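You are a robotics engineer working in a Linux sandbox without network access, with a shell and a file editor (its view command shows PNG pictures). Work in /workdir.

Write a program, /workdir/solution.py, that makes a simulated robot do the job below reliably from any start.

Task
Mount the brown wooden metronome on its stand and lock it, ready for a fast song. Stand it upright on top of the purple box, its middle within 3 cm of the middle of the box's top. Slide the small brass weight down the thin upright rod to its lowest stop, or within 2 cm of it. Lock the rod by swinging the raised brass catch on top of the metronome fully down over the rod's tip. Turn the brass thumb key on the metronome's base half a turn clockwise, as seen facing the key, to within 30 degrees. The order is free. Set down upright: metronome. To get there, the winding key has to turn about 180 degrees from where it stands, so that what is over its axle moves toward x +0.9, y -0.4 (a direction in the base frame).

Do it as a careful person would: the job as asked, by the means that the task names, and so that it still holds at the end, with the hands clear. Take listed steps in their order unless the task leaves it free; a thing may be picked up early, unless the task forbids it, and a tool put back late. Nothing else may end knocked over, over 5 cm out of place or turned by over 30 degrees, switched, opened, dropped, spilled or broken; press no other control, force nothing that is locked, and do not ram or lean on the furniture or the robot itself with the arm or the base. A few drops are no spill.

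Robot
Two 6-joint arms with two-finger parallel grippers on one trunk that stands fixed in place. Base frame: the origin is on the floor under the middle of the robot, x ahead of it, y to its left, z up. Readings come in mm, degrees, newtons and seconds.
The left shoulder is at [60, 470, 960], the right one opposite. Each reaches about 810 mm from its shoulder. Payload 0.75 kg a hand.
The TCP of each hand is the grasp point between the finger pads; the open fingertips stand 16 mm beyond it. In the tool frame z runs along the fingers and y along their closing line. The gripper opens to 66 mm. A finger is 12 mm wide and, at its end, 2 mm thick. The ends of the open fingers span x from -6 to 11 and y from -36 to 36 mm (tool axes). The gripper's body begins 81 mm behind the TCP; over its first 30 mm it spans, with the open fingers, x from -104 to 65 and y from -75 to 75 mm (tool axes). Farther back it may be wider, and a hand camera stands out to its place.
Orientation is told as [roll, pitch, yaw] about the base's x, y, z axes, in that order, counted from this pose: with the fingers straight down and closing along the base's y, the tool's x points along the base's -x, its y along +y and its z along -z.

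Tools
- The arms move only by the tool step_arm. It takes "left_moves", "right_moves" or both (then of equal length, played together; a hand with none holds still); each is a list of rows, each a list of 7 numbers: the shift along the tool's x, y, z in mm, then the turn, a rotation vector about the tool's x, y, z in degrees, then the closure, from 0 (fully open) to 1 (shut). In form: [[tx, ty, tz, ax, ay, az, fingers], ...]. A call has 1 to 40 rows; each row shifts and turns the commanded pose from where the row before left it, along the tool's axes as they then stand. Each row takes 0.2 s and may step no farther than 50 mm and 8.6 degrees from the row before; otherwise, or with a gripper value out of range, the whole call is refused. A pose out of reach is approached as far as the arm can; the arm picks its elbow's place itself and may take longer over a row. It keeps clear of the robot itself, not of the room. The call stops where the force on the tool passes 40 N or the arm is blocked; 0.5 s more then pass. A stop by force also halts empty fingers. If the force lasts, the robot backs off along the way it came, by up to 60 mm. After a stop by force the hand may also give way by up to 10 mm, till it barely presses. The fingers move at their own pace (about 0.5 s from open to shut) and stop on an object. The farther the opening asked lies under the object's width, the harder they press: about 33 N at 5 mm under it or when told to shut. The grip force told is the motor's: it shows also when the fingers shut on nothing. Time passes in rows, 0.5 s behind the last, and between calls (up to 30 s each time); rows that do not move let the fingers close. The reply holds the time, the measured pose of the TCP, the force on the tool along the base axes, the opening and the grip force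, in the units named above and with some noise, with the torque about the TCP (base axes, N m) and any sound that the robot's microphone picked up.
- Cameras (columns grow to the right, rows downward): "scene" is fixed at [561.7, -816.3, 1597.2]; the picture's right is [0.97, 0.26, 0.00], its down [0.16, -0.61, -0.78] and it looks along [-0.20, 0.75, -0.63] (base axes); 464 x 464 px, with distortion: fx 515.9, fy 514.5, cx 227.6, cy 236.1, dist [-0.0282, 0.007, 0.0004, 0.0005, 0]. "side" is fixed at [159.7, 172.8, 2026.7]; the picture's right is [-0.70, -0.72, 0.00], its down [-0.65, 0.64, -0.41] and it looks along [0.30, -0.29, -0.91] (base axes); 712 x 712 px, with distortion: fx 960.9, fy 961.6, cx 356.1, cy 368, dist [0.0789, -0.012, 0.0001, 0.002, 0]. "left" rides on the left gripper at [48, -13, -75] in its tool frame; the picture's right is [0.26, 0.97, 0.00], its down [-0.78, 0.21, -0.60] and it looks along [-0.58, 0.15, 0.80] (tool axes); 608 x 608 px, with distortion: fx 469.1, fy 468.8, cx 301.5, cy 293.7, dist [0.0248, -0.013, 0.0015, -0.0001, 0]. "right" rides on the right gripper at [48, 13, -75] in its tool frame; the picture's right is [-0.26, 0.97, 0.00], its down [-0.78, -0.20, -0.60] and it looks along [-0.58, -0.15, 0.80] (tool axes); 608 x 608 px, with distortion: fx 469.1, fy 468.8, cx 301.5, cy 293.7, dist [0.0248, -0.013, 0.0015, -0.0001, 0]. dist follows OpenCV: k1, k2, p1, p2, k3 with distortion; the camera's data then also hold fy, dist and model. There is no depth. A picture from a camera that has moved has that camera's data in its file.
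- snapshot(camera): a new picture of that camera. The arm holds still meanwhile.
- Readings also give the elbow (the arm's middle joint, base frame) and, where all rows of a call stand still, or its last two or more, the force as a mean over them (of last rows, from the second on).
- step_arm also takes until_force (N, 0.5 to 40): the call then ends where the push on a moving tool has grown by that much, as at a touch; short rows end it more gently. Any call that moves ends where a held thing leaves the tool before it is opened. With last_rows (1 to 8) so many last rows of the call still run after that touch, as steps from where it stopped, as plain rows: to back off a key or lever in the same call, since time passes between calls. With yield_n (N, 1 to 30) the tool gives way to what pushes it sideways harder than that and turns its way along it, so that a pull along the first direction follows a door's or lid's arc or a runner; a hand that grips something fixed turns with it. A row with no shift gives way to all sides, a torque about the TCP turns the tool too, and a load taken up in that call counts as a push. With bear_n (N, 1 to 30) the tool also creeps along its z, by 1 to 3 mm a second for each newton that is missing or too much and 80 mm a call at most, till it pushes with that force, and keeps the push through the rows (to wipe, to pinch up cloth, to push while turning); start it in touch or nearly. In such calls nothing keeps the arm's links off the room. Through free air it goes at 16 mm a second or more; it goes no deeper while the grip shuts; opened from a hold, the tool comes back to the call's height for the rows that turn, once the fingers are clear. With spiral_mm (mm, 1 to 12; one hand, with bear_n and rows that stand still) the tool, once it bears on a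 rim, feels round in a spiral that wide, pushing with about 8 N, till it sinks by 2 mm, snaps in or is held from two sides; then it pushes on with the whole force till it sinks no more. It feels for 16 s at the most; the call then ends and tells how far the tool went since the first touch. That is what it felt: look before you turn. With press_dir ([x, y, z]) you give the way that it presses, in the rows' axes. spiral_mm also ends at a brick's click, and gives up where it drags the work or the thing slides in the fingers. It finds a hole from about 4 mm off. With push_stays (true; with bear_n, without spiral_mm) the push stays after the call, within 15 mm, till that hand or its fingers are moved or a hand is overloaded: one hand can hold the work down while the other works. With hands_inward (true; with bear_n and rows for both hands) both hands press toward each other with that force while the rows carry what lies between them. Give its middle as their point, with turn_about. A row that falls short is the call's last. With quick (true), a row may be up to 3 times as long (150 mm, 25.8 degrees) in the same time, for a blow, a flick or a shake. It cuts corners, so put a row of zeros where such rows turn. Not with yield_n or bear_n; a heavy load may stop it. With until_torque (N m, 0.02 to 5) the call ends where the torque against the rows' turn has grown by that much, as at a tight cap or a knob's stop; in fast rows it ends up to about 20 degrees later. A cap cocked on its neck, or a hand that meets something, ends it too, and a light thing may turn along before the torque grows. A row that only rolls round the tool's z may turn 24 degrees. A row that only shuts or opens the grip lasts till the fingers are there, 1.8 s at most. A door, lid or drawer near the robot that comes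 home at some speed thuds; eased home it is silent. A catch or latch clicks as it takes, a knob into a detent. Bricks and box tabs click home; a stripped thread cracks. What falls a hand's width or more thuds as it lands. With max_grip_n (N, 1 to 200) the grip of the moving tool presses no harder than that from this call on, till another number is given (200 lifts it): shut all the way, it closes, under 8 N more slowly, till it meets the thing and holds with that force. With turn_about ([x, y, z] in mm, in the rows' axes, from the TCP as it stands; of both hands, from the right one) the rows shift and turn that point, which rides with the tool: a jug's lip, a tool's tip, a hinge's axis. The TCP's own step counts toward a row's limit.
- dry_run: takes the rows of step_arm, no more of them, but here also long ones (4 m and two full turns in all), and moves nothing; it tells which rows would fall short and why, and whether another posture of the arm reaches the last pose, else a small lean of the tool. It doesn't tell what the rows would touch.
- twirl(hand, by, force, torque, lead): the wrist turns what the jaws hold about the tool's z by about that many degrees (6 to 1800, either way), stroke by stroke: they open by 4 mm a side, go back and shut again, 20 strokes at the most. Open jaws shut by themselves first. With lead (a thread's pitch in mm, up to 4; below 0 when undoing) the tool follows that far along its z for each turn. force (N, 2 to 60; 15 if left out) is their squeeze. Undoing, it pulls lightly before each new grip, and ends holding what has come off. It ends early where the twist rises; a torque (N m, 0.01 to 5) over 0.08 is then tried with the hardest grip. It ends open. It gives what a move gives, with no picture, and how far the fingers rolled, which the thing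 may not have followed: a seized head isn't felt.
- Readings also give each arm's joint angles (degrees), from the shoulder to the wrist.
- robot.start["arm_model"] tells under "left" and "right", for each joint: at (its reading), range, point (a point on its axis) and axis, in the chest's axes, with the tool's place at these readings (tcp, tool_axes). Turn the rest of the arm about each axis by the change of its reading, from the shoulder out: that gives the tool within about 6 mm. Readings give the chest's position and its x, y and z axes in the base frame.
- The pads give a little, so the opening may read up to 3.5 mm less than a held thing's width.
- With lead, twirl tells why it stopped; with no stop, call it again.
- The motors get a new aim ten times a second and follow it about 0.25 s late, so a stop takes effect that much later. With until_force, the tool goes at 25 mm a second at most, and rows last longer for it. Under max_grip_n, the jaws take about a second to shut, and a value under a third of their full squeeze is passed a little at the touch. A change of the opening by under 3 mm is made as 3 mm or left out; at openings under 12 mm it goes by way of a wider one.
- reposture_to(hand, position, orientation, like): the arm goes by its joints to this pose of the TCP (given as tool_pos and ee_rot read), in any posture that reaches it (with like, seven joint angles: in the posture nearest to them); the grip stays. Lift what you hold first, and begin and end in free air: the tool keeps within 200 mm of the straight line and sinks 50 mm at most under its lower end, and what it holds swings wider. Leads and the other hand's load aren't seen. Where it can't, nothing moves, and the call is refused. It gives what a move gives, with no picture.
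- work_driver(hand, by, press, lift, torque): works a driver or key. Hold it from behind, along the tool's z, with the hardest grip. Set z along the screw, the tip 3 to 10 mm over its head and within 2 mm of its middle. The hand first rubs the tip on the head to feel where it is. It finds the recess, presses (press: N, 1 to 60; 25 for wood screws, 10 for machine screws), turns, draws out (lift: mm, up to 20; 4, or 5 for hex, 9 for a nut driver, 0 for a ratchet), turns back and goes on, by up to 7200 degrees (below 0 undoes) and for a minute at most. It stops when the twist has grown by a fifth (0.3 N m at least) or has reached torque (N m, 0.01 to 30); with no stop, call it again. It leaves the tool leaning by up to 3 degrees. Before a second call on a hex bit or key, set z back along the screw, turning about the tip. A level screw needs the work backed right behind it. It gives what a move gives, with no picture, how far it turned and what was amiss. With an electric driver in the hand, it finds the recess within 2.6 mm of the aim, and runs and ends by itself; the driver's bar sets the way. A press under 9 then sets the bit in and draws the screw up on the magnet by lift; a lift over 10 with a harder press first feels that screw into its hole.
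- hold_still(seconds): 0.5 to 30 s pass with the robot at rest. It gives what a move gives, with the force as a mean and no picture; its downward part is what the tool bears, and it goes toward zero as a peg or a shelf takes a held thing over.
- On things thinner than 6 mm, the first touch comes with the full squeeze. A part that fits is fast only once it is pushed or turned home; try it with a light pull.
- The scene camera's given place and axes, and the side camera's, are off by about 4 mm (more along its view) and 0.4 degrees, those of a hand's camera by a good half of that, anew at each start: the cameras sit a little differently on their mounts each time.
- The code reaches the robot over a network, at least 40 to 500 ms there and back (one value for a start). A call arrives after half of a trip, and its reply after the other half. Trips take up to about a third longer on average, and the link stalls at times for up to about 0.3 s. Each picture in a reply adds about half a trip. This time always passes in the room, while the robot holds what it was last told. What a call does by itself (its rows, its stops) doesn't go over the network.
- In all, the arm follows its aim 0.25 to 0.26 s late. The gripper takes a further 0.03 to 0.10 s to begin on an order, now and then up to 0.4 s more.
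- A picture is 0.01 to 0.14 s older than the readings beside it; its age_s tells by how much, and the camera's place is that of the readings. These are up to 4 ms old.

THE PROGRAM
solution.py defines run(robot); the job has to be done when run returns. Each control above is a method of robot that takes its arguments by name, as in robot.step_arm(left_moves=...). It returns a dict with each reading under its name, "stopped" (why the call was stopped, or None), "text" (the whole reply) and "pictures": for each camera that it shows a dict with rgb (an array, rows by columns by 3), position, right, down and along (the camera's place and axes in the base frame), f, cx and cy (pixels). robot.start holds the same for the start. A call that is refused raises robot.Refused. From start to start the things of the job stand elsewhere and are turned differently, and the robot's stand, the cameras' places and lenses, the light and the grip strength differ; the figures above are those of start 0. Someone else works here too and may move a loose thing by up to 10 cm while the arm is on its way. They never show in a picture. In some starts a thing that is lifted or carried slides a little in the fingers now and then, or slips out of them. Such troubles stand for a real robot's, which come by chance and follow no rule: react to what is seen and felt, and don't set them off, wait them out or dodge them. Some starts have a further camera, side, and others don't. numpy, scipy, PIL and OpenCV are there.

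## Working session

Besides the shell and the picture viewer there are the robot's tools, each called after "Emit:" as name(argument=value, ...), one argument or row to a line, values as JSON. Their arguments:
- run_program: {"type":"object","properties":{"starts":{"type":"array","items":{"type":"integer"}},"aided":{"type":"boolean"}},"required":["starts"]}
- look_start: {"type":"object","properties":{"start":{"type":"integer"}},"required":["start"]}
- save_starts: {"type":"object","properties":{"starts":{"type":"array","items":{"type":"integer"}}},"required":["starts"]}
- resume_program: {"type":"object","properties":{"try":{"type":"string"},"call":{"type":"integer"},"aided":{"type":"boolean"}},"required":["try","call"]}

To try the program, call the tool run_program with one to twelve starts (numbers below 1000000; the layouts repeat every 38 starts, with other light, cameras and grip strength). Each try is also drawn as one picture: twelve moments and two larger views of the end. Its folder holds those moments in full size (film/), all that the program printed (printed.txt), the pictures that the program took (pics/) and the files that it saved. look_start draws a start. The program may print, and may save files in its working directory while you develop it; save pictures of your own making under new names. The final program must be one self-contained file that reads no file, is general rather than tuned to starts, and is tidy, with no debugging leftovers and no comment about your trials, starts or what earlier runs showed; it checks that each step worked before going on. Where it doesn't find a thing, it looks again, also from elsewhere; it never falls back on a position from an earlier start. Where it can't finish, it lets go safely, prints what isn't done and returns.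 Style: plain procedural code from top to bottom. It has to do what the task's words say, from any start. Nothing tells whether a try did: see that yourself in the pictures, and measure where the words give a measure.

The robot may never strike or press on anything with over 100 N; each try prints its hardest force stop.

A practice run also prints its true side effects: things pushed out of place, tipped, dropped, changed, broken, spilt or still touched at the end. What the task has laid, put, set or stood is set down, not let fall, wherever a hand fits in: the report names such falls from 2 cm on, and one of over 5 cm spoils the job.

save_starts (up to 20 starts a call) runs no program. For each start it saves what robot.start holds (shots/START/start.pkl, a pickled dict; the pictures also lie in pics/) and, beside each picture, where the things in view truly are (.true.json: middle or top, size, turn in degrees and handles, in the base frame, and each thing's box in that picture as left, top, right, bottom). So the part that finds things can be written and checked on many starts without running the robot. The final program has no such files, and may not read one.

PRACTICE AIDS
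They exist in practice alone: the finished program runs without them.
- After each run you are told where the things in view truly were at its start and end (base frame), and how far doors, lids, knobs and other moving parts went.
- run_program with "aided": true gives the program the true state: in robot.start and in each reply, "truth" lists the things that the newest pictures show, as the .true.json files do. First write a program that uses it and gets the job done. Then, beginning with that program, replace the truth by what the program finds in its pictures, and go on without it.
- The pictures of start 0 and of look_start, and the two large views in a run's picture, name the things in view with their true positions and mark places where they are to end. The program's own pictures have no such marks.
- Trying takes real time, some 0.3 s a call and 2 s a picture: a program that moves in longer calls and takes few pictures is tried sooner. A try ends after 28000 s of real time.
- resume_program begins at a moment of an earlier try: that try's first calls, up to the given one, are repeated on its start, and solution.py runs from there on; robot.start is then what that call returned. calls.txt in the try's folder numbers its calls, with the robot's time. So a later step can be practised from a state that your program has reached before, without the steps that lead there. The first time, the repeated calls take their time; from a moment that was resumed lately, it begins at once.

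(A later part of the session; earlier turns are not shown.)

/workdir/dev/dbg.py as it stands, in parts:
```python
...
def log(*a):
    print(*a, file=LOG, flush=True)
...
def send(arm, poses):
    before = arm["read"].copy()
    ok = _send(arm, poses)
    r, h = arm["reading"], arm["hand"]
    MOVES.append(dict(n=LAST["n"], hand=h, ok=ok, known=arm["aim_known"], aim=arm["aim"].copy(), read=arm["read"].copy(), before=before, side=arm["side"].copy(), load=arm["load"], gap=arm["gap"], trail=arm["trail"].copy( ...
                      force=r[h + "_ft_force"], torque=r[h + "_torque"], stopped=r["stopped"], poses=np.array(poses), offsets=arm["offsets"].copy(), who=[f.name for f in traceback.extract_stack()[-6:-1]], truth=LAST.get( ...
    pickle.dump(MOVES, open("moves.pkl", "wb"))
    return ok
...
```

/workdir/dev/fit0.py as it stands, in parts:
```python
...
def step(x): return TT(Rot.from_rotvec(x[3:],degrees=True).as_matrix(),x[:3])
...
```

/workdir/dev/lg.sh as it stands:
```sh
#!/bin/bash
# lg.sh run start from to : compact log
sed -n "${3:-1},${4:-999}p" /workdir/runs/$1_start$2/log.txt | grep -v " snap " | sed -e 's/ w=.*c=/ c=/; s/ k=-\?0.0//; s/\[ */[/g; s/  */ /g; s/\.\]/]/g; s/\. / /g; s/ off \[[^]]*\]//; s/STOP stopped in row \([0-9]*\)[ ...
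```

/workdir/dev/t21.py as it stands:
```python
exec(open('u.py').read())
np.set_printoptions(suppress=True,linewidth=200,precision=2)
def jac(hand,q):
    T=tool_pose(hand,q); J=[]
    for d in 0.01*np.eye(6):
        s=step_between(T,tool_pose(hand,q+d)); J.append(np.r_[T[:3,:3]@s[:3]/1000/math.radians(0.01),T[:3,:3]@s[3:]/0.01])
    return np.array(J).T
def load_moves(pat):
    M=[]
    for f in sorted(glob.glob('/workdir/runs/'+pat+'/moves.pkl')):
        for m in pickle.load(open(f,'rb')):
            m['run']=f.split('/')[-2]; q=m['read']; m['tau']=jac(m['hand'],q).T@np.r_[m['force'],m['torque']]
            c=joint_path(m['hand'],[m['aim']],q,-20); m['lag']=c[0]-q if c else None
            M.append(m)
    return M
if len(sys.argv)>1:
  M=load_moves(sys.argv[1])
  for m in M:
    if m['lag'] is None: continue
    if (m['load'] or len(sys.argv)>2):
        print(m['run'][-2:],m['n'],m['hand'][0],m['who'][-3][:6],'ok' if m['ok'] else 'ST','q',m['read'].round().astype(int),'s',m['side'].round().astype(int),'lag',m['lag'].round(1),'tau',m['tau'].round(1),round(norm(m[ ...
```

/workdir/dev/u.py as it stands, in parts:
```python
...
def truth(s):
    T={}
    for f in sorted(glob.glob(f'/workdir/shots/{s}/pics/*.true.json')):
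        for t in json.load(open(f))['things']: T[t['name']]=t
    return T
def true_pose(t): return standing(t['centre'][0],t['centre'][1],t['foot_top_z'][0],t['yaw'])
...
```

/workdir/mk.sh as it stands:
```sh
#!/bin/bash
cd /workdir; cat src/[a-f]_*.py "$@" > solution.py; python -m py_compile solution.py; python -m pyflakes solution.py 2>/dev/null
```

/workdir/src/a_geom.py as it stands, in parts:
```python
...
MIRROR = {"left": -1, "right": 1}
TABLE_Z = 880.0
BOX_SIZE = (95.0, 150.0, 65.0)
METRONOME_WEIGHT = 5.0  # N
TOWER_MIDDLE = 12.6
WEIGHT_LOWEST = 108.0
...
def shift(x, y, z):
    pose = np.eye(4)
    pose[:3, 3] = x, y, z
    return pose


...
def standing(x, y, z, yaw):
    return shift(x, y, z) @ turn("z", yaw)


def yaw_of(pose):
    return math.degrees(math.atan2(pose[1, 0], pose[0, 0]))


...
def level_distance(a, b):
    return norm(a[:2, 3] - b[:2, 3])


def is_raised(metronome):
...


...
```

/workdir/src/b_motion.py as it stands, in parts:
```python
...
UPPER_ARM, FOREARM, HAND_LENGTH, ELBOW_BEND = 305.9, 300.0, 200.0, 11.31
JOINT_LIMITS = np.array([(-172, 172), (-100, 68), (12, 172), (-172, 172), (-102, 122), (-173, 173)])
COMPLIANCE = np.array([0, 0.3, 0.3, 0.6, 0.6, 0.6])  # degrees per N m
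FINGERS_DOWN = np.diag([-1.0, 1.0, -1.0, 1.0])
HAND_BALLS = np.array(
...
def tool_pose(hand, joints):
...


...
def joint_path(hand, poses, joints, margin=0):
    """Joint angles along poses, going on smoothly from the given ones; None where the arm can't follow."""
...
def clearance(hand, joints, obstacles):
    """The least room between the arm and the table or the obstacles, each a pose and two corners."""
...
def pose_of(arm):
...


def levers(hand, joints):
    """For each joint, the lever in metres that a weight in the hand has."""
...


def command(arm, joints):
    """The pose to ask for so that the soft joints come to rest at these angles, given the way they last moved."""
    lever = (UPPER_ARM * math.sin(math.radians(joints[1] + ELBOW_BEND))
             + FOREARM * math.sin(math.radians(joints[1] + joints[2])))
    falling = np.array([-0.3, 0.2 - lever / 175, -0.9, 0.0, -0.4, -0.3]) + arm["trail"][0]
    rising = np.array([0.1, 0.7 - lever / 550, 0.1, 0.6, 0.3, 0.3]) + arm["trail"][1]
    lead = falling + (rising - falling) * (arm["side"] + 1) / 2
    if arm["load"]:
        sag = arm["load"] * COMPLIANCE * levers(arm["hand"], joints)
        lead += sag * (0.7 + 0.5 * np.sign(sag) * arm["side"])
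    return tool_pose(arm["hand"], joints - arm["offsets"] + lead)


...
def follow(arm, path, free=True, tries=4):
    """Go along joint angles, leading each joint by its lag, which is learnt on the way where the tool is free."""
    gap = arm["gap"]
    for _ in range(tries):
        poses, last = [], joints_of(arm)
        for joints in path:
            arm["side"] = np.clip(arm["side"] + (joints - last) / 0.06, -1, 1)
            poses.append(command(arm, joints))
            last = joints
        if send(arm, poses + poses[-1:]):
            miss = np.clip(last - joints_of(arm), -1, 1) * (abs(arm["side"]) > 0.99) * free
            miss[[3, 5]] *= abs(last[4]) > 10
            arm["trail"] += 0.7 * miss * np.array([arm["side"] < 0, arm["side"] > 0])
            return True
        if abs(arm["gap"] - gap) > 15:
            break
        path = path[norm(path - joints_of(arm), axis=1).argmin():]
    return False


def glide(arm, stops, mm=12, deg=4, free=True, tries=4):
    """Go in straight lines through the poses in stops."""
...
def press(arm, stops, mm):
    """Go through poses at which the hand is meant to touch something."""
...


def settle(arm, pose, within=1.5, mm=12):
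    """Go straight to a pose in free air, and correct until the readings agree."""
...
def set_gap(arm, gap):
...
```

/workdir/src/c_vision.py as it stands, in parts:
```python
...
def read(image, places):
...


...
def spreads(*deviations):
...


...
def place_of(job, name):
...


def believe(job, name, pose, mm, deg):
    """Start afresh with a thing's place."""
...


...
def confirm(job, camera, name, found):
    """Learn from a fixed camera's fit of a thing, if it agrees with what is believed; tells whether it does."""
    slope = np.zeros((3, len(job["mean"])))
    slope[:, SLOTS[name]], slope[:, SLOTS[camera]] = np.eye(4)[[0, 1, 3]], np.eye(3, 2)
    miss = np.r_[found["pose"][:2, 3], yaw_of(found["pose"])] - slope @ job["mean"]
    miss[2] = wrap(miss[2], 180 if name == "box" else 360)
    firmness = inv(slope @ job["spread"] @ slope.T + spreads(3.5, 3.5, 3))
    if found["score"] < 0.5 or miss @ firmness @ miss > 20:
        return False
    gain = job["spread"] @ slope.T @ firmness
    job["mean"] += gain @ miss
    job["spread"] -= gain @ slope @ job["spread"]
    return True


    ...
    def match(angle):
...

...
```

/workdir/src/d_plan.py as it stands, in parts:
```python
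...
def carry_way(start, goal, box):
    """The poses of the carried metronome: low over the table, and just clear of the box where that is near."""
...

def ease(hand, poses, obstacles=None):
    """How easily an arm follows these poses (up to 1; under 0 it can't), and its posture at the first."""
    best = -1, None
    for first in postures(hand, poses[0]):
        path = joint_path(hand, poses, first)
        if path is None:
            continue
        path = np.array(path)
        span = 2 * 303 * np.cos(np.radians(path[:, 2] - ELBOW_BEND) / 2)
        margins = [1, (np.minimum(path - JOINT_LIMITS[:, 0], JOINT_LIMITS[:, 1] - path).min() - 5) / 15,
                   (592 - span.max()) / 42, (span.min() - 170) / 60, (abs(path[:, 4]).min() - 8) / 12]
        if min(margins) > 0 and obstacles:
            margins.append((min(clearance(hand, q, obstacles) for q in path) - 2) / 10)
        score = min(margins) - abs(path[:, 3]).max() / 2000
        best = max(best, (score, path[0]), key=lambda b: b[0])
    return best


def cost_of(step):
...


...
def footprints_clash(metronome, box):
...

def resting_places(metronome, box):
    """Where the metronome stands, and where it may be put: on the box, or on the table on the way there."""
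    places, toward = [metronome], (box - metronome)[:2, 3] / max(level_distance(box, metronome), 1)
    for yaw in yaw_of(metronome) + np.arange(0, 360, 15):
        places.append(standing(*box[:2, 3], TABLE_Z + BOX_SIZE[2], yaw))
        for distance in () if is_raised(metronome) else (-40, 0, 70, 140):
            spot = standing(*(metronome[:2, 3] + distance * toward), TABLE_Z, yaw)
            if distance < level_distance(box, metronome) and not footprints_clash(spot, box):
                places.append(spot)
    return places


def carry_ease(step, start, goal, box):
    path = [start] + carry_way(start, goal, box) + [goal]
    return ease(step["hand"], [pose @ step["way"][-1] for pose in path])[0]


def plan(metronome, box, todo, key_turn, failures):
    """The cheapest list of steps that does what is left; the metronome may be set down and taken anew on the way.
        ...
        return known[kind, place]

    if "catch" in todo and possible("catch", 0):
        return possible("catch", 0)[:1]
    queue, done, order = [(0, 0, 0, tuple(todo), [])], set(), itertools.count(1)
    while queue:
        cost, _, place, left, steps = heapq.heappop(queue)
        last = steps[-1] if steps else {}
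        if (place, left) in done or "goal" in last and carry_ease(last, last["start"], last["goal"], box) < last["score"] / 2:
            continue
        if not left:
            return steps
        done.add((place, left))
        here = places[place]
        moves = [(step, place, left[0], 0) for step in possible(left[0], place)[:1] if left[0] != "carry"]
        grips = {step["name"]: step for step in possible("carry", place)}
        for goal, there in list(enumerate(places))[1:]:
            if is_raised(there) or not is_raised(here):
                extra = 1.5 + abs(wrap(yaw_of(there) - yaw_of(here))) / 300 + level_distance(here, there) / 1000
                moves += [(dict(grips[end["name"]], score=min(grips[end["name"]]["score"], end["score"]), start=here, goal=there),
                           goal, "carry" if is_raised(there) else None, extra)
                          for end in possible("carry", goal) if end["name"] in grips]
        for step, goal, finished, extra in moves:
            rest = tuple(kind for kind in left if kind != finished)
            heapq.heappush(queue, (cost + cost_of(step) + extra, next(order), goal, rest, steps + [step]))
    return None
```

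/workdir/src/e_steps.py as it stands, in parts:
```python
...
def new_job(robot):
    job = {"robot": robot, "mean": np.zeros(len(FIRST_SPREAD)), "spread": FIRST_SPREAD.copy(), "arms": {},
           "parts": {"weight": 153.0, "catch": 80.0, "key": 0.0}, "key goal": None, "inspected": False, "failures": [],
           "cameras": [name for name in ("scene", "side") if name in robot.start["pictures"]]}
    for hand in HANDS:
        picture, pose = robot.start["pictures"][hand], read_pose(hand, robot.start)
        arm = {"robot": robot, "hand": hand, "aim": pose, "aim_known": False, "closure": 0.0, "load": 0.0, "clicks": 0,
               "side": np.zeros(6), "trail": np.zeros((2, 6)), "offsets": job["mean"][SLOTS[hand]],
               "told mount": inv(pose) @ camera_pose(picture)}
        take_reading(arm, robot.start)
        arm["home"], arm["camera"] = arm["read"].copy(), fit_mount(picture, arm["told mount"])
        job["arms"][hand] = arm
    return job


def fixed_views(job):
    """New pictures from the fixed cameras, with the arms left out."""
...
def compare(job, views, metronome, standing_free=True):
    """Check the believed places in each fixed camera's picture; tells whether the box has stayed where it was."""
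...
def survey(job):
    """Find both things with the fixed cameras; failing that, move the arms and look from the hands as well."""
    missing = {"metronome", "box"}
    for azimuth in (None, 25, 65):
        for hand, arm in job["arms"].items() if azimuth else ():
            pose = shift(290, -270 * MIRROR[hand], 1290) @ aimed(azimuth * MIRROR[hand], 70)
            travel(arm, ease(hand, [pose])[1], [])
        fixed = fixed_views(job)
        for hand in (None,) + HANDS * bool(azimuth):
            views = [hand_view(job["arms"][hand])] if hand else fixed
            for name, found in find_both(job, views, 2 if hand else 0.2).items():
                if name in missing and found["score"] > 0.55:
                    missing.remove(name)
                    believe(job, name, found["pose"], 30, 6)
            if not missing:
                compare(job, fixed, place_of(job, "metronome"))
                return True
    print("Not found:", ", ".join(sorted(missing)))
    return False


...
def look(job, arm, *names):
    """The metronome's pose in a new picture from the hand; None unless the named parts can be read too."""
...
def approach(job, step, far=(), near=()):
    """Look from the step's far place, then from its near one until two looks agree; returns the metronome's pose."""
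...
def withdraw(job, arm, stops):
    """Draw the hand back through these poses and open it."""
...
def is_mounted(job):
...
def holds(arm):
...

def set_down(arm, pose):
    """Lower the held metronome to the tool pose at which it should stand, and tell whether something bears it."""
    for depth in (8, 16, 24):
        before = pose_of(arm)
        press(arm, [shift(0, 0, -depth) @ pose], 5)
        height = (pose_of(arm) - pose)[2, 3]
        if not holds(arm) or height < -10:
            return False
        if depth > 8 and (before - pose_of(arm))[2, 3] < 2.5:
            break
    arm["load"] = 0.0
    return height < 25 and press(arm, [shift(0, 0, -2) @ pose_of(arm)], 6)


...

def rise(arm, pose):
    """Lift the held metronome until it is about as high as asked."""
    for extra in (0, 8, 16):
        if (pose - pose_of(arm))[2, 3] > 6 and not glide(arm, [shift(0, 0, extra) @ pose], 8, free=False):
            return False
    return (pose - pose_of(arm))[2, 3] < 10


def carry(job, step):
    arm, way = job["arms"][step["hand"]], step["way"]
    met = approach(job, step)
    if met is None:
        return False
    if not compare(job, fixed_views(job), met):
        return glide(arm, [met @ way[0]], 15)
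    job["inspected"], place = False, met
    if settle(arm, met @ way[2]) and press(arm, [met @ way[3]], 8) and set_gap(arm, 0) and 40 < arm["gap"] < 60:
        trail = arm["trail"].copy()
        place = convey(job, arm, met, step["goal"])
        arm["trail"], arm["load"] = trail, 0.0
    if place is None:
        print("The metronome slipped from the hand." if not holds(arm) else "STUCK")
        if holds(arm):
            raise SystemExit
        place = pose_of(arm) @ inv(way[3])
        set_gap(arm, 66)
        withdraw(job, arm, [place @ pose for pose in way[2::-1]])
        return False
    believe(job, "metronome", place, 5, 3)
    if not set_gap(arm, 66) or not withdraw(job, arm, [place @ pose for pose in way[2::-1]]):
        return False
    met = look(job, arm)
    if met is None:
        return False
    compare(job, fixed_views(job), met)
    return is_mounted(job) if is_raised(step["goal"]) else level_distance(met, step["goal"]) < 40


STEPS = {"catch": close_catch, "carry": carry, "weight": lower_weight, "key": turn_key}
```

View /workdir/pics/t.png

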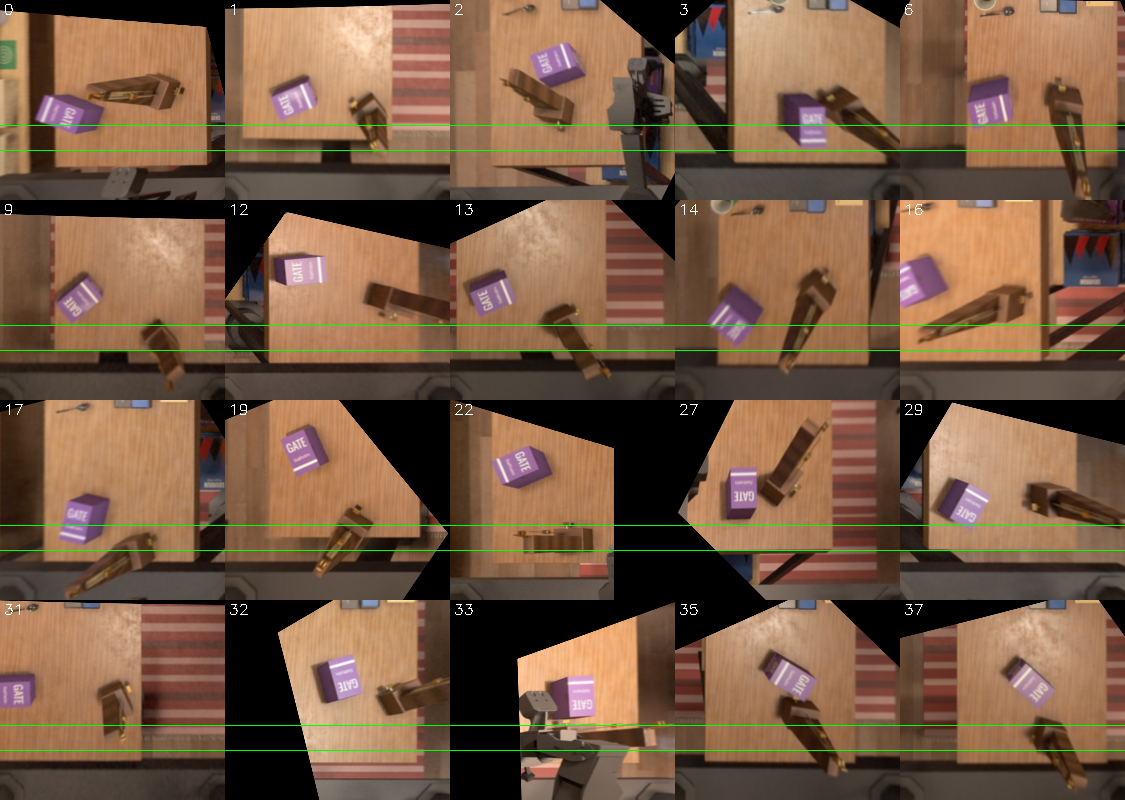

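```bash
cd /workdir/dev && cat > t25.py <<'EOF'
a=__import__('sys').argv; pat=a[1]; del a[1:]
exec(open('t21.py').read())
A=[m for m in load_moves(pat) if m['ok'] and m['known'] and m['lag'] is not None and 'press' not in m['who'] and m['who'][-2]!='turn_key' and m['who'][-1]=='follow']
for j in range(6):
  for s in (-1,1):
    X=[];Y=[];L=[]
    for m in A:
        q=m['read']
        if m['side'][j]*s<.99 or abs(q[j]-m['before'][j])<.5 or (j in(3,5) and abs(q[4])<20): continue
        lv=[UPPER_ARM*math.sin(math.radians(q[1]+ELBOW_BEND))+FOREARM*math.sin(math.radians(q[1]+q[2]))][0]/1000
        X.append([1,lv,levers(m['hand'],q)[j],(m['load']>0)*levers(m['hand'],q)[j]]); Y.append(m['lag'][j]); L.append(m['load']>0)
    X=np.array(X);Y=np.array(Y);L=np.array(L)
    for cols in ([0,1,3],[0,2,3]) if j in(1,2) else ([0,2,3],):
        w=np.linalg.lstsq(X[:,cols],Y,rcond=1e-3)[0]; r=Y-X[:,cols]@w
        print(j,s,cols,len(Y),L.sum(),w.round(2),'res',r[~L].std().round(2),r[L].std().round(2) if L.any() else '')
EOF
python t25.py '012*'; for s in 50; do ./lg.sh 012 $s 12 48; done
```

```text
0 -1 [0, 2, 3] 122 9 [-0.18  0.    0.  ] res 0.17 0.11
0 1 [0, 2, 3] 119 4 [0.14 0.   0.  ] res 0.13 0.11
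1 -1 [0, 1, 3] 103 12 [-0.16 -5.15  1.97] res 0.27 0.13
1 -1 [0, 2, 3] 103 12 [-0.28  3.83  2.04] res 0.27 0.27
1 1 [0, 1, 3] 149 17 [ 0.19 -1.    1.01] res 0.21 0.27
1 1 [0, 2, 3] 149 17 [-0.03  0.36  1.09] res 0.22 0.28
2 -1 [0, 1, 3] 183 36 [-0.83 -0.2   0.56] res 0.39 0.43
2 -1 [0, 2, 3] 183 36 [-0.06  2.23  0.42] res 0.36 0.39
2 1 [0, 1, 3] 89 1 [ 0.28 -0.59 -0.54] res 0.29 0.0
2 1 [0, 2, 3] 89 1 [ 0.2   0.38 -0.28] res 0.29 0.0
3 -1 [0, 2, 3] 122 15 [-0.16  2.12  3.48] res 0.46 0.29
3 1 [0, 2, 3] 128 18 [0.21 1.77 4.39] res 0.38 0.25
4 -1 [0, 2, 3] 112 3 [-0.18  1.04  0.15] res 0.25 0.15
4 1 [0, 2, 3] 137 26 [0.21 0.69 1.55] res 0.26 0.24
5 -1 [0, 2, 3] 130 18 [-0.23  0.    0.  ] res 0.42 0.41
5 1 [0, 2, 3] 134 17 [0.19 0.   0.  ] res 0.5 0.34
gauge catch 76.0 true 80.0 [76 0.7 0.76 4717 0.68 1 0.16]
 #8 r 2r f=[-5 -8 -2] gap=5.8 z=1112 q=[62 13 82 -61 79 93] | M [511 -174 993] y-108 t0 B [630 183] c=80.0 p=0.0 
 #9 r 7r f=[-11 -16 -11] gap=5.8 z=1174 q=[59 14 68 -59 83 80] | M [511 -174 993] y-108 t0 B [630 183] c=80.0 p=0.0 
 #10 r 7r f=[-14 -15 -9] gap=5.8 z=1172 q=[51 19 62 -57 77 74] | M [511 -174 993] y-108 t0 B [630 183] c=80.0 p=0.0 
 #11 r 24r f=[9 12 10] gap=5.8 z=1123 q=[56 15 78 -61 74 87] | M [511 -174 993] y-108 t0 B [630 183] c=-0.0 p=0.0 heard: click
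 #12 r 12r f=[9 17 5] gap=5.8 z=1117 q=[63 13 82 -61 79 92] | M [511 -174 993] y-108 t0 B [630 183] c=-0.0 p=0.0 
 #13 r 2r f=[8 13 1] gap=65.8 z=1116 q=[63 13 82 -61 79 92] | M [511 -174 993] y-108 t0 B [630 183] c=-0.0 p=0.0 
sight #14 0.88/1678 change [-0.8 -0.9 -0.9 -0 0.1 -0.9] at [509 -170 880 -108]
 #15 r 7r f=[3 2 5] gap=65.8 z=1065 q=[71 14 90 -62 83 106] | M [511 -174 993] y-108 t0 B [630 183] c=-0.0 p=0.0 
PLAN carry:r30@90->tab[554 -38]-123(0.7) carry:l0@0->box[628 182]-123(0.9) weight:l37@0(1.0) key:l0@0(1.0) | M [511 -174 993] y-108 t0 B [630 183] c=-
 #16 r 34r f=[-14 3 -4] gap=65.8 z=1044 q=[-4 3 108 63 68 -99] | M [511 -174 993] y-108 t0 B [630 183] c=-0.0 p=0.0 
sight #17 0.87/1693 change [2 4.5 -1.2 -0.3 -0.2 -0.3] at [509 -172 880 -108]
 #18 r 8r f=[-14 -3 -4] gap=65.8 z=1063 q=[7 7 99 62 62 -89] | M [511 -174 993] y-108 t0 B [630 183] c=-0.0 p=0.0 
sight #19 0.82/1464 change [0.3 1 -1.1 -0.2 -0.2 -0.1] at [509 -172 880 -108]
compare #21 scB0.93 siB0.86 scM0.80 siM0.89 err [-3 -2] [-2 2] cams [-0 8 1 -0]
 #22 r 5r f=[-16 -4 -3] gap=65.8 z=1074 q=[12 10 93 61 59 -84] | M [511 -174 993] y-108 t0 B [630 183] c=-0.0 p=0.0 
 #23 r 6r f=[-16 -6 -3] gap=65.8 z=1068 q=[16 14 89 60 55 -80] | M [511 -174 993] y-108 t0 B [630 183] c=-0.0 p=0.0 
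 #24 r 2r f=[-15 -6 0] gap=54.8 z=1069 q=[16 14 89 60 55 -80] | M [511 -174 993] y-108 t0 B [630 183] c=-0.0 p=0.0 
 #25 r 4r f=[-1 0 -15] gap=54.8 z=1089 q=[16 13 86 58 57 -77] | M [513 -175 1013] y-108 t1 B [630 183] c=-0.0 p=-0.0 
 #26 r 13r f=[-22 -15 -14] gap=54.8 z=1110 q=[34 27 61 32 40 -35] | M [558 -39 1035] y-123 t0 B [630 183] c=-0.0 p=0.1 
 #27 r 11r f=[6 4 10] gap=54.8 z=1068 q=[34 27 70 40 32 -45] | M [558 -38 993] y-124 t0 B [630 183] c=-0.0 p=0.1 
 #28 r 4r f=[17 9 14] gap=54.8 z=1067 q=[34 26 71 42 31 -47] | M [558 -38 993] y-124 t0 B [630 183] c=-0.0 p=0.1 
 #29 r 2r f=[13 8 9] gap=54.8 z=1067 q=[34 26 71 43 31 -48] | M [558 -38 993] y-124 t0 B [630 183] c=-0.0 p=0.1 
set_down True dz -1.8
 #30 r 2r f=[0 0 2] gap=65.6 z=1065 q=[34 26 71 42 31 -47] | M [558 -38 993] y-124 t0 B [630 183] c=-0.0 p=0.1 
 #31 r 18r f=[14 9 0] gap=65.6 z=1045 q=[25 2 109 65 31 -77] | M [558 -38 993] y-124 t0 B [630 183] c=-0.0 p=0.1 
 #32 r 2r f=[13 8 0] gap=65.6 z=1045 q=[25 2 109 65 31 -77] | M [558 -38 993] y-124 t0 B [630 183] c=-0.0 p=0.1 
sight #33 0.81/1760 change [-1.9 0.7 -1.1 -0.6 -0.1 0.8] at [555 -37 880 -122]
compare #35 scB0.90 siB0.86 scM0.84 siM0.85 err [-3 -2] [-2 1] cams [-0 8 1 -0]
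```

```bash
cd /workdir/dev && ./lg.sh 012 50 49 68;  grep -h "compare" ../runs/012*/log.txt | sed 's/\[ */[/g; s/  */ /g; s/\. / /g; s/\.\]/]/g' | cut -c1-100 | awk 'NR%2==0'; grep -h set_down ../runs/012*/log.txt | tr '\n' ' '
```

```text
PLAN carry:l0@0->box[627 181]-123(0.9) weight:l37@0(1.0) key:l0@0(1.0) | M [558 -38 993] y-124 t0 B [630 183] c=-0.0 p=0.1
 #36 r 20r f=[-1 1 -10] gap=65.6 z=1157 q=[0 -19 91 -1 109 3] | M [558 -38 993] y-124 t0 B [630 183] c=-0.0 p=0.1 
 #38 l 24r f=[3 -2 5] gap=66.0 z=986 q=[58 23 116 34 -53 -21] | M [558 -38 993] y-124 t0 B [630 183] c=-0.0 p=0.1 
sight #39 0.54/1312 FAILED
 #40 l 24r f=[6 -2 -4] gap=66.0 z=1156 q=[0 -20 92 0 108 0] | M [558 -38 993] y-124 t0 B [630 183] c=-0.0 p=0.1 
SURVEY 0.2 metronome 0.84 [555 -34 880] -124 box 0.91 [627 186 880] 5 | M [558 -38 993] y-124 t0 B [630 183] c=-0.0 p=0.1
compare #42 scB0.92 siB0.87 scM0.83 siM0.85 err [-3 -2] [-3 0] cams [-0 8 1 -0]
PLAN carry:l20@0->box[627 181]-139(0.8) weight:l30@0(1.0) key:l0@0(1.0) | M [558 -38 993] y-124 t0 B [630 183] c=-0.0 p=0.1
 #43 l 28r f=[1 -3 6] gap=66.0 z=1022 q=[56 12 108 -109 22 118] | M [558 -38 993] y-124 t0 B [630 183] c=-0.0 p=0.1 
sight #44 0.87/2424 change [-43 3.9 -13.1 -1.3 -4.3 4.9] at [557 -37 880 -125]
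 #45 l 10r f=[-12 14 0] gap=66.0 z=1051 q=[50 22 86 -76 19 88] | M [558 -38 993] y-124 t0 B [630 183] c=-0.0 p=0.1 
sight #46 0.84/2314 change [1.6 1.4 8.2 0.4 -0.4 -0.7] at [557 -37 880 -124]
 #47 l 2r f=[11 -16 -2] gap=66.0 z=1045 q=[50 22 87 -76 17 87] | M [558 -38 993] y-124 t0 B [630 183] c=-0.0 p=0.1 
sight #48 0.85/2442 change [0.2 0.3 1.5 0 -0.1 0.1] at [558 -38 880 -124]
compare #21 scB0.89 siB0.96 scM0.78 siM0.85 err [-0 -7] [0 -6] cams [-2 -2 2 3]
compare #37 scB0.87 siB0.48! scM0.78 siM0.89 err [-2 -6] [2 -7] cams [-1 -4 3 2]
compare #21 scB0.93 siB0.93 scM0.61 siM0.90 err [3 1] [3 3] cams [-15 9 0 2]
compare #37 scB0.17! siB0.79 scM0.76 siM0.88 err [4 1] [3 1] cams [-15 10 0 3]
compare #25 scB0.94 siB0.95 scM0.81 siM0.86 err [3 -1] [6 -2] cams [-17 2 -2 1]
compare #23 scB0.94 siB0.90 scM0.79 siM0.88 err [-1 4] [-1 4] cams [-1 -4 -2 -2]
compare #44 scB0.93 siB0.89 scM0.80 siM0.87 err [-1 5] [2 5] cams [-1 -5 -2 -3]
compare #61 scB0.94 siB0.60 scM0.83 siM0.84 err [-0 5] [0 6] cams [-1 -5 -1 -3]
compare #21 scB0.93 siB0.86 scM0.80 siM0.89 err [-3 -2] [-2 2] cams [-0 8 1 -0]
compare #42 scB0.92 siB0.87 scM0.83 siM0.85 err [-3 -2] [-3 0] cams [-0 8 1 -0]
compare #2 scB0.88 siB0.91 scM0.75 siM0.84 err [4 2] [3 3] cams [0 -1 -0 0]
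compare #35 scB0.88 siB0.91 scM0.86 siM0.80 err [-0 1] [-3 2] cams [5 -0 4 0]
compare #2 scB0.91 siB0.97 scM0.83 siM0.87 err [-4 -1] [0 -0] cams [7 4 -2 -1]
compare #39 scB0.91 siB0.97 scM0.81 siM0.88 err [-1 -1] [3 0] cams [5 4 -5 -2]
compare #62 scB0.91 siB0.97 scM0.81 siM0.89 err [0 -2] [5 0] cams [4 5 -7 -1]
compare #86 scB0.90 siB0.97 scM0.78 siM0.87 err [0 -2] [2 -4] cams [4 5 -6 -0]
compare #103 scB0.77 siB0.93 err [1 -3] [-234 -140] cams [3 6 -7 0]
compare #2 scB0.86 siB0.93 scM0.86 siM0.84 err [4 1] [4 2] cams [1 -3 -0 1]
compare #35 scB0.88 siB0.93 scM0.71 siM0.85 err [3 6] [2 8] cams [2 -8 1 -3]
compare #49 scB0.61 siB0.64 err [3 5] [-165 -17] cams [1 -7 1 -2]
compare #2 scB0.86 siB0.96 scM0.84 siM0.89 err [-3 -10] [-2 -1] cams [-8 -15 3 4]
compare #37 scB0.83! siB0.69 scM0.88 siM0.90 err [-1 -8] [0 -2] cams [-11 -11 1 5]
compare #59 scB0.86 siB0.96 scM0.89 siM0.90 err [-0 -9] [0 -0] cams [-12 -15 -0 5]
compare #2 scB0.93 siB0.85 scM0.81 siM0.82 err [-1 -2] [-1 -2] cams [-2 2 1 -1]
compare #37 scB0.93 siB0.85 scM0.85 siM0.86 err [-0 1] [-0 0] cams [-4 -0 -0 -3]
compare #60 scB0.93 siB0.85 scM0.88 siM0.86 err [4 2] [9 -3] cams [-9 -2 -5 -5]
compare #76 scB0.80 siB0.38! err [7 2] [-254 -195] cams [-11 -1 -5 -4]
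set_down True dz 1.1 set_down True dz 0.1 set_down True dz -1.8 set_down True dz 0.3 set_down True dz -1.8 set_down True dz -5.2 set_down True dz 0.1 set_down True dz -0.2 set_down True dz -0.2 set_down True dz 2.0 set_down True dz -0.2 set_down True dz -1.4 set_down True dz -2.4 set_down True dz -0.3 set_down True dz 0.1 set_down True dz 11.3 set_down True dz 0.1 
```

```bash
cd /workdir && cat > /tmp/edit.py <<'EOF'
p='/workdir/src/b_motion.py'; s=open(p).read()
s=s.replace('''COMPLIANCE = np.array([0, 0.3, 0.3, 0.6, 0.6, 0.6])  # degrees per N m
''','''# How far each joint trails its command, in degrees per metre of lever, as it lowers and as it lifts the hand.
EMPTY_SAG = np.array([(0, 0.7, 0.4, 2, 0.7, 0), (0, 3.9, 1.9, 2, 1, 0)])
LOADED_SAG = np.array([(0, 1.8, 0.8, 6, 2.2, 0), (0, 5.9, 2.4, 6, 2.4, 0)])
''')
a=s.index('    lever = (UPPER_ARM * math.sin'); b=s.index('    return tool_pose(arm["hand"], joints - arm["offsets"] + lead)')
s=s[:a]+'''    lever, side = levers(arm["hand"], joints), arm["side"]
    sag, lifting = LOADED_SAG if arm["loaded"] else EMPTY_SAG, (1 + np.sign(lever) * side) / 2
    lead = 0.2 * side + lever * (sag[0] + (sag[1] - sag[0]) * lifting) + arm["trail"][0] + arm["trail"][1] * side
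'''+s[b:]
s=s.replace('''            arm["trail"] += 0.7 * miss * np.array([arm["side"] < 0, arm["side"] > 0])''','''            arm["trail"] += 0.35 * np.array([miss, miss * arm["side"]])''')
open(p,'w').write(s)
p='/workdir/src/a_geom.py'; s=open(p).read()
s=s.replace('METRONOME_WEIGHT = 5.0  # N\n','')
s=s.replace('TABLE_Z = 880.0\n','TABLE_Z = 880.0\nTABLE_NEAREST = 420.0\n')
open(p,'w').write(s)

p='/workdir/src/d_plan.py'; s=open(p).read()
s=s.replace('''def ease(hand, poses, obstacles=None):
    """How easily an arm follows these poses (up to 1; under 0 it can't), and its posture at the first."""''','''def ease(hand, poses, obstacles=None):
    """How easily an arm follows these poses (up to 1; under 0 it can't), and its posture at the first.

    An empty hand has obstacles, and goes the same way back. A stretched arm is hard to draw in, the more so
    with a load, because the friction of shoulder and elbow then reads as a large force.
    """''')
s=s.replace('''                   (592 - span.max()) / 42, (span.min() - 170) / 60, (abs(path[:, 4]).min() - 8) / 12]
        if min(margins) > 0 and obstacles:
            margins.append((min(clearance(hand, q, obstacles) for q in path) - 2) / 10)''','''                   (path[:, 2].min() - 36) / 24, (span.min() - 170) / 60, (abs(path[:, 4]).min() - 8) / 12]
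        if obstacles is None:
            drawn_in = (np.diff(path[:, 1]) < 0) & (np.diff(path[:, 2]) > 0)
            margins += list((path[:-1, 2][drawn_in][:-1 or None] - 56) / 16)
        elif min(margins) > 0:
            margins += [(path[:, 2].min() - 44) / 18, (min(clearance(hand, q, obstacles) for q in path) - 2) / 10]''')
s=s.replace('''            drawn_in = (np.diff(path[:, 1]) < 0) & (np.diff(path[:, 2]) > 0)
            margins += list((path[:-1, 2][drawn_in][:-1 or None] - 56) / 16)''','''            change = np.diff(path[:-1], axis=0)
            margins += list((path[:-2, 2][(change[:, 1] < 0) & (change[:, 2] > 0)] - 56) / 16)''')
a=s.index('def resting_places'); b=s.index('def carry_ease')
s=s[:a]+'''def resting_places(metronome, box):
    """Where the metronome stands, and where it may be put: on the box, or on the table between the two."""
    (x, y), (box_x, box_y) = metronome[:2, 3], box[:2, 3]
    nearest = min(x, box_x, TABLE_NEAREST)
    spots = [(x, y)] + [(a, b) for a in (nearest, nearest + 70) if a < max(x, box_x)
                        for b in np.linspace(y, box_y, 2 + int(abs(box_y - y) / 80))]
    places = [metronome]
    for yaw in yaw_of(metronome) + np.arange(0, 360, 15):
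        places.append(standing(box_x, box_y, TABLE_Z + BOX_SIZE[2], yaw))
        relays = [] if is_raised(metronome) else [standing(*spot, TABLE_Z, yaw) for spot in spots]
        places += [relay for relay in relays if not footprints_clash(relay, box)]
    return places


'''+s[b:]
s=s.replace('''        if (place, left) in done or "goal" in last and carry_ease(last, last["start"], last["goal"], box) < last["score"] / 2:
            continue
''','''        if (place, left) in done:
            continue
        if "goal" in last and not last["weighed"]:
            score = min(last["score"], carry_ease(last, last["start"], last["goal"], box))
            if score > 0:
                weighed = dict(last, score=score, weighed=True)
                heapq.heappush(queue, (cost + cost_of(weighed) - cost_of(last), next(order), place, left, steps[:-1] + [weighed]))
            continue
''')
s=s.replace("start=here, goal=there),","start=here, goal=there, weighed=False),")
open(p,'w').write(s)
p='/workdir/src/e_steps.py'; s=open(p).read()
s=s.replace('ease(hand, [pose])[1]','ease(hand, [pose] * 3)[1]')
open(p,'w').write(s)
EOF
python /tmp/edit.py; cd dev; sed -i 's/f"->{.box. if st\[.goal.\]\[2,3\]>900 else .tab.}{yaw_of/f"->{chr(66) if st["goal"][2,3]>900 else st["goal"][:2,3].round().astype(int)}{yaw_of/' t13.py; cat > t13.py <<'EOF'
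exec(open('u.py').read())
def d(st):
    g=st.get('goal'); 
    return f"{st['kind'][:3]}:{st['hand'][0]}{st['name'][2]}@{st['name'][3]:.0f}"+('' if g is None else '>'+('B' if g[2,3]>900 else f"{g[0,3]:.0f},{g[1,3]:.0f},")+f"{yaw_of(g):.0f}")+f"({st['score']:.1f})"
if __name__=='__main__' and len(sys.argv)>1:
  for s in range(int(sys.argv[1]),38,2):
    T=truth(s); met=true_pose(T['metronome']); box=true_pose(T['pedal box']); t=time.time()
    P0=plan(met,box,['catch','carry','weight','key'],(0,180),[])
    P=plan(met,box,['carry','weight','key'],(0,180),[])
    print(f"{s:2d} {yaw_of(met):4.0f}",d(P0[0]) if P0 else None,'|',' '.join(map(d,P)) if P else None,round(time.time()-t,1),flush=True)
EOF
export OMP_NUM_THREADS=1 OPENBLAS_NUM_THREADS=1; (python t13.py 0 > /tmp/a0 & python t13.py 1 > /tmp/a1; wait); sort -n /tmp/a0 /tmp/a1
```

```text
 0  -22 cat:r30@0(0.9) | car:r0@0>B-22(0.9) wei:r20@0(0.9) key:r0@0(1.0) 5.1
 1  128 cat:r40@-180(0.8) | car:l0@90>B-157(0.6) wei:l30@0(1.0) key:l0@0(1.0) 5.4
 2  -99 cat:r30@45(0.8) | car:l0@0>B-114(0.3) wei:l10@0(0.7) key:l0@0(1.0) 3.5
 3  120 cat:r40@-180(0.8) | car:r30@-180>B180(0.5) wei:l30@0(1.0) key:l0@0(1.0) 2.4
 4  -30 cat:r40@0(1.0) | car:l0@-90>B-30(0.6) wei:r10@0(0.7) key:r0@0(1.0) 6.5
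 5 -108 cat:r40@0(1.0) | car:r10@0>B-63(0.7) wei:r20@0(0.8) key:r0@0(1.0) 4.9
 6   81 cat:r40@-135(0.8) | car:r30@-180>420,-64,-174(1.0) car:l10@0>B-159(0.9) wei:l30@0(1.0) key:l0@0(1.0) 6.4
 7  134 cat:r40@135(0.8) | car:r50@-180>362,-78,179(0.9) car:l20@0>B-151(0.9) wei:l30@0(1.0) key:l0@0(1.0) 8.2
 8   65 cat:r30@-90(0.8) | car:l30@-180>416,62,-10(0.8) car:l30@-90>B-25(0.7) wei:r10@0(0.8) key:r0@0(1.0) 2.5
 9 -138 cat:r40@45(0.8) | car:l0@0>B-153(0.5) wei:l30@0(1.0) key:l0@0(1.0) 8.7
10  144 cat:l30@45(0.8) | car:l20@90>B-171(0.7) wei:l20@0(0.9) key:l0@0(0.6) 3.8
11 -145 cat:r40@45(0.8) | car:l0@0>B-100(0.4) wei:l30@0(1.0) key:l0@0(1.0) 3.3
12 -108 cat:r30@0(1.0) | car:r30@0>420,-31,-93(1.0) car:l0@0>B-93(0.9) wei:l30@0(1.0) key:l0@0(1.0) 13.9
13   25 cat:r30@-45(0.8) | car:l30@-180>423,4,85(1.0) car:l30@90>B-140(0.7) wei:l30@0(1.0) key:l0@0(0.9) 7.6
14   42 cat:r20@-135(0.7) | car:r40@-90>420,-49,102(0.7) car:l30@90>B-153(0.7) wei:l30@0(1.0) key:l0@0(0.9) 5.1
15  -94 cat:r30@0(0.9) | car:r0@0>B-49(0.9) wei:r20@0(0.9) key:r0@0(1.0) 2.8
16   -6 cat:r30@-45(0.6) | car:r0@0>420,116,-66(0.9) car:l20@0>B-81(0.9) wei:l30@0(1.0) key:l0@0(1.0) 9.8
17   14 cat:r40@0(1.0) | car:r20@0>B-16(0.9) wei:r30@0(1.0) key:r0@0(1.0) 4.7
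18  145 cat:r40@-180(0.8) | car:r40@-180>415,-52,-170(0.9) car:l10@0>B-155(0.9) wei:l20@0(0.9) key:l0@0(1.0) 5.6
19   57 cat:r30@-45(0.8) | car:l0@-180>402,-68,12(0.9) car:r0@0>472,-8,-93(0.9) car:l0@0>B-108(0.6) wei:l10@0(0.6) key:l0@0(1.0) 11.3
20  156 cat:l30@45(0.8) | car:l0@90>B-159(0.6) wei:l20@0(0.9) key:l0@0(0.9) 6.0
21 -123 cat:r40@45(0.8) | car:l0@0>B-108(0.9) wei:l30@0(1.0) key:l0@0(1.0) 5.7
22   92 cat:r40@-135(0.8) | car:r30@-180>410,59,167(1.0) car:l20@0>B-133(0.9) wei:l30@0(1.0) key:l0@0(1.0) 12.0
23   81 cat:l40@135(0.8) | car:l0@90>B-174(0.6) wei:l10@0(0.9) key:l0@0(0.9) 7.8
24  109 cat:r40@-135(0.8) | car:l30@90>B-146(0.7) wei:l30@0(1.0) key:l0@0(0.8) 5.1
25  -42 cat:r40@0(1.0) | car:l0@-90>B-57(0.5) wei:r10@0(0.4) key:r0@0(1.0) 5.0
26   -9 cat:r30@0(0.9) | car:r0@0>B-9(0.9) wei:r10@0(0.9) key:r0@0(1.0) 1.4
27  -39 cat:l0@-90(0.4) | car:l0@-90>B-54(0.6) wei:l20@0(0.8) key:r0@0(0.7) 2.2
28 -137 cat:l40@0(1.0) | car:l10@0>B-107(0.4) wei:l10@0(0.9) key:l0@0(1.0) 5.2
29 -178 cat:r40@135(0.8) | car:r20@-180>420,12,-178(0.9) car:l30@0>B-148(1.0) wei:l30@0(1.0) key:l0@0(0.9) 8.7
30  -67 cat:r40@0(1.0) | car:l10@-90>B-82(0.7) wei:l30@0(1.0) key:l0@0(0.8) 6.6
31   25 cat:r20@-45(0.8) | car:l0@-180>490,114,85(0.9) car:l30@90>B-125(0.6) wei:l30@0(1.0) key:l0@0(0.4) 11.5
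32  120 cat:r40@-180(0.8) | car:r40@-180>420,-105,-165(0.9) car:l0@0>B-150(0.9) wei:l20@0(0.9) key:l0@0(1.0) 5.4
33   96 cat:r40@-135(0.8) | car:l20@90>B156(0.7) car:r0@-180>B-174(0.8) wei:l20@0(0.9) key:l0@0(1.0) 0.8
34 -116 cat:r40@45(0.8) | car:l0@0>B-116(0.7) wei:l30@0(1.0) key:l0@0(1.0) 2.6
35   81 cat:r30@-135(0.8) | car:r30@-90>420,-33,6(0.6) car:r0@0>B-39(0.5) wei:r10@0(0.5) key:r0@0(1.0) 2.6
36   37 cat:r30@-45(0.8) | car:l0@-180>420,7,-23(0.9) car:r30@0>420,7,-83(1.0) car:l0@0>B-98(0.9) wei:l20@0(0.9) key:l0@0(1.0) 9.2
37  164 cat:r40@135(0.8) | car:r20@90>B-151(0.5) wei:l10@0(0.7) key:l0@0(1.0) 3.3
```

```bash
cd /workdir/dev && grep -h PLAN ../runs/012_start42/log.txt | cut -c1-120; cat > t26.py <<'EOF'
import sys; a=sys.argv[1:]; del sys.argv[1:]
exec(open('t13.py').read())
for s in map(int,a):
    T=truth(s); met=true_pose(T['metronome']); box=true_pose(T['pedal box'])
    P=plan(met,box,['carry','weight','key'],(0,180),[])
    for st in P:
        if 'goal' in st:
            path=[st['start']]+carry_way(st['start'],st['goal'],box)+[st['goal']]
            q=joint_path(st['hand'],[p@st['way'][-1] for p in path],joint_path(st['hand'],[st['start']@w for w in st['way']],st['joints'])[-1])
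            print(s,d(st),None if q is None else ' '.join(f"{x[1]:.0f}/{x[2]:.0f}" for x in q))
EOF
python t26.py 4 2 9 11 28 25
```

```text
PLAN catch:r40@0(1.0) | M [ 396 -116  993] y-30 t0 B [571  78] w=45.0 c=80.0 k=-0.0 p=0.0
PLAN carry:l30@-90->box[569.  82.]-30(0.7) weight:r10@0(0.7) key:r0@0(1.0) | M [ 396 -116  993] y-30 t0 B [571  78] w=45
4 car:l0@-90>B-30(0.6) 33/80 31/78 26/81 21/81 19/84 17/87 16/89 15/90 15/90 16/93
2 car:l0@0>B-114(0.3) 29/86 23/77 25/74 28/70 31/64 35/57 41/47 41/52
9 car:l0@0>B-153(0.5) 40/67 38/65 32/76 27/84 22/89 16/91 13/93 11/96 10/97 10/97 11/96 12/99
11 car:l0@0>B-100(0.4) 34/78 30/72 26/73 24/76 23/78 22/79 22/79 22/79 24/82
28 car:l10@0>B-107(0.4) 2/119 -0/117 3/113 5/105 7/96 11/88 16/80 22/72 29/61 37/46 37/52
25 car:l0@-90>B-57(0.5) 22/98 18/94 16/91 16/88 18/85 21/80 25/74 31/65 32/69
```

```bash
cd /workdir && cat > /tmp/edit.py <<'EOF'
p='/workdir/src/e_steps.py'; s=open(p).read()
s=s.replace('"load": 0.0,','"loaded": False,')
a=s.index('def set_down'); b=s.index('STEPS =')
s=s[:a]+'''def rise(arm, pose):
    """Lift the held metronome until it is about as high as asked."""
    for extra in (0, 8, 16):
        if (pose - pose_of(arm))[2, 3] > 6 and not glide(arm, [shift(0, 0, extra) @ pose], 8, free=False):
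            return False
    return (pose - pose_of(arm))[2, 3] < 10


def set_down(arm, pose):
    """Lower the held metronome past the tool pose at which it should stand; tells whether something bears it."""
    depth = 8
    for _ in range(7):
        before = pose_of(arm)
        unhindered = press(arm, [shift(0, 0, -depth) @ pose], 5)
        height = (pose_of(arm) - pose)[2, 3]
        if not holds(arm) or height < -12:
            return False
        if unhindered and depth > 8 and (before - pose_of(arm))[2, 3] < 2.5:
            break
        depth += 8 * unhindered
    if height > 30:
        return False
    arm["loaded"] = False
    press(arm, [shift(0, 0, -2) @ pose_of(arm)], 6)
    return True


def bring(job, arm, held, goal):
    """Carry the held metronome to a place and set it down there, unless the box has been moved meanwhile."""
    way = [pose @ held for pose in carry_way(pose_of(arm) @ inv(held), goal, place_of(job, "box"))]
    return (rise(arm, way[0]) and glide(arm, way[1:], 16, 5)
            and compare(job, fixed_views(job), pose_of(arm) @ inv(held), False) and set_down(arm, goal @ held))


def convey(job, arm, start, goal):
    """Take the gripped metronome to its goal, or else to a safe place; returns where it stands."""
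    held = inv(start) @ pose_of(arm)
    for attempt, place in enumerate((goal, goal, start, goal, start)):
        if is_raised(place):
            place = standing(*place_of(job, "box")[:2, 3], place[2, 3], yaw_of(place))
        elif attempt and footprints_clash(place, place_of(job, "box")):
            continue
        if bring(job, arm, held, place):
            return place
        if not holds(arm):
            break
        here = pose_of(arm) @ inv(held)
        below = standing(*here[:2, 3], TABLE_Z, yaw_of(here))
        if attempt and not footprints_clash(below, place_of(job, "box")) and set_down(arm, below @ held):
            return below
    return None


def carry(job, step):
    arm, way = job["arms"][step["hand"]], step["way"]
    met = approach(job, step)
    if met is None:
        return False
    if not compare(job, fixed_views(job), met):
        return glide(arm, [met @ way[0]], 15)
    job["inspected"], place = False, met
    if settle(arm, met @ way[2]) and press(arm, [met @ way[3]], 8) and set_gap(arm, 0) and 40 < arm["gap"] < 60:
        arm["loaded"], trail = True, arm["trail"].copy()
        place = convey(job, arm, met, step["goal"])
        arm["loaded"], arm["trail"] = False, trail
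    if place is None:
        print("The metronome slipped from the hand." if not holds(arm) else "STUCK")
        if holds(arm):
            raise SystemExit
        place = pose_of(arm) @ inv(way[3])
        set_gap(arm, 66)
        withdraw(job, arm, [place @ pose for pose in way[2::-1]])
        return False
    believe(job, "metronome", place, 5, 3)
    if not set_gap(arm, 66) or not withdraw(job, arm, [place @ pose for pose in way[2::-1]]):
        return False
    met = look(job, arm)
    if met is None:
        return False
    compare(job, fixed_views(job), met)
    return is_mounted(job) if is_raised(step["goal"]) else level_distance(met, step["goal"]) < 40


'''+s[b:]
open(p,'w').write(s)
p='/workdir/src/c_vision.py'; s=open(p).read()
s=s.replace("spreads(3.5, 3.5, 3))\n    if found[\"score\"] < 0.5 or miss @ firmness @ miss > 20:","spreads(4.5, 4.5, 3))\n    if found[\"score\"] < 0.5 or miss @ firmness @ miss > 20:")
open(p,'w').write(s)
p='/workdir/dev/dbg.py'; s=open(p).read()
s=s.replace('load=arm["load"]','load=5.0 * arm["loaded"]')
open(p,'w').write(s)
EOF
python /tmp/edit.py; ./mk.sh dev/dbg.py; cat > dev/sm.py <<'EOF'
import sys,glob,re,numpy as np,os
for d in sorted(glob.glob('/workdir/runs/'+sys.argv[1]),key=lambda d:(d.split('_')[0],int(d.split('start')[-1]))):
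    L=open(d+'/log.txt').read().split('\n'); ev=[]; pm=pb=None; n=0; held=False
    for l in L:
        m=re.match(r'\s+#(\d+)',l)
        if m: n=m[1]
        m=re.search(r'M \[(.*?)\] y(\S+) t(\S+) B \[(.*?)\]',l)
        g=re.search(r'gap=(\S+)',l)
        if g: was=held; held=25<float(g[1])<60
        if m:
            M=np.array(m[1].split(),int); B=np.array(m[4].split(),int)
            if pm is not None and not held and not was and np.abs(M-pm).max()>6: ev.append(f'#{n}M{M-pm}')
            if pb is not None and np.abs(B-pb).max()>5: ev.append(f'#{n}B{B-pb}')
            pm,pb=M,B
        if 'STOP' in l: ev.append(f'#{n}'+('left' if 'left the' in l else 'stop'))
        if 'thud' in l: ev.append(f'#{n}thud')
        if 'FAILED' in l: ev.append(f'#{n}sight'+l.split()[2])
        if l.startswith('gauge') and 'None' in l.split()[2]: ev.append(f'#{n}g:'+l.split()[1])
        if 'MOVED' in l: ev.append(f'#{n}MOVED')
        if l.startswith('set_down') and (abs(float(l.split()[-1]))>5 or 'False' in l): ev.append(f'#{n}dz'+l.split()[-1]+'F'*('False' in l))
        if l.startswith('SURVEY') and n: ev.append('S')
        if 'Error' in l: ev.append(l[:60])
    e=[l for l in L if l.startswith('END')]; end=''
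    if e and pm is not None: end=f"off {np.linalg.norm(pm[:2]-pb):.0f} z{pm[2]} "+re.search(r' t\d+',e[0])[0]+e[0][e[0].index(' w='):]
    print(os.path.basename(d).replace('start',''),f'L{int(d.split("start")[-1])%38}',n,end,'|',re.sub(r'\s+',' ',' '.join(ev[:16])))
EOF
python dev/sm.py '012*'
```

```text
Traceback (most recent call last):
  File "/workdir/dev/sm.py", line 12, in <module>
    if pm is not None and not held and not was and np.abs(M-pm).max()>6: ev.append(f'#{n}M{M-pm}')
                                           ^^^
NameError: name 'was' is not defined
```

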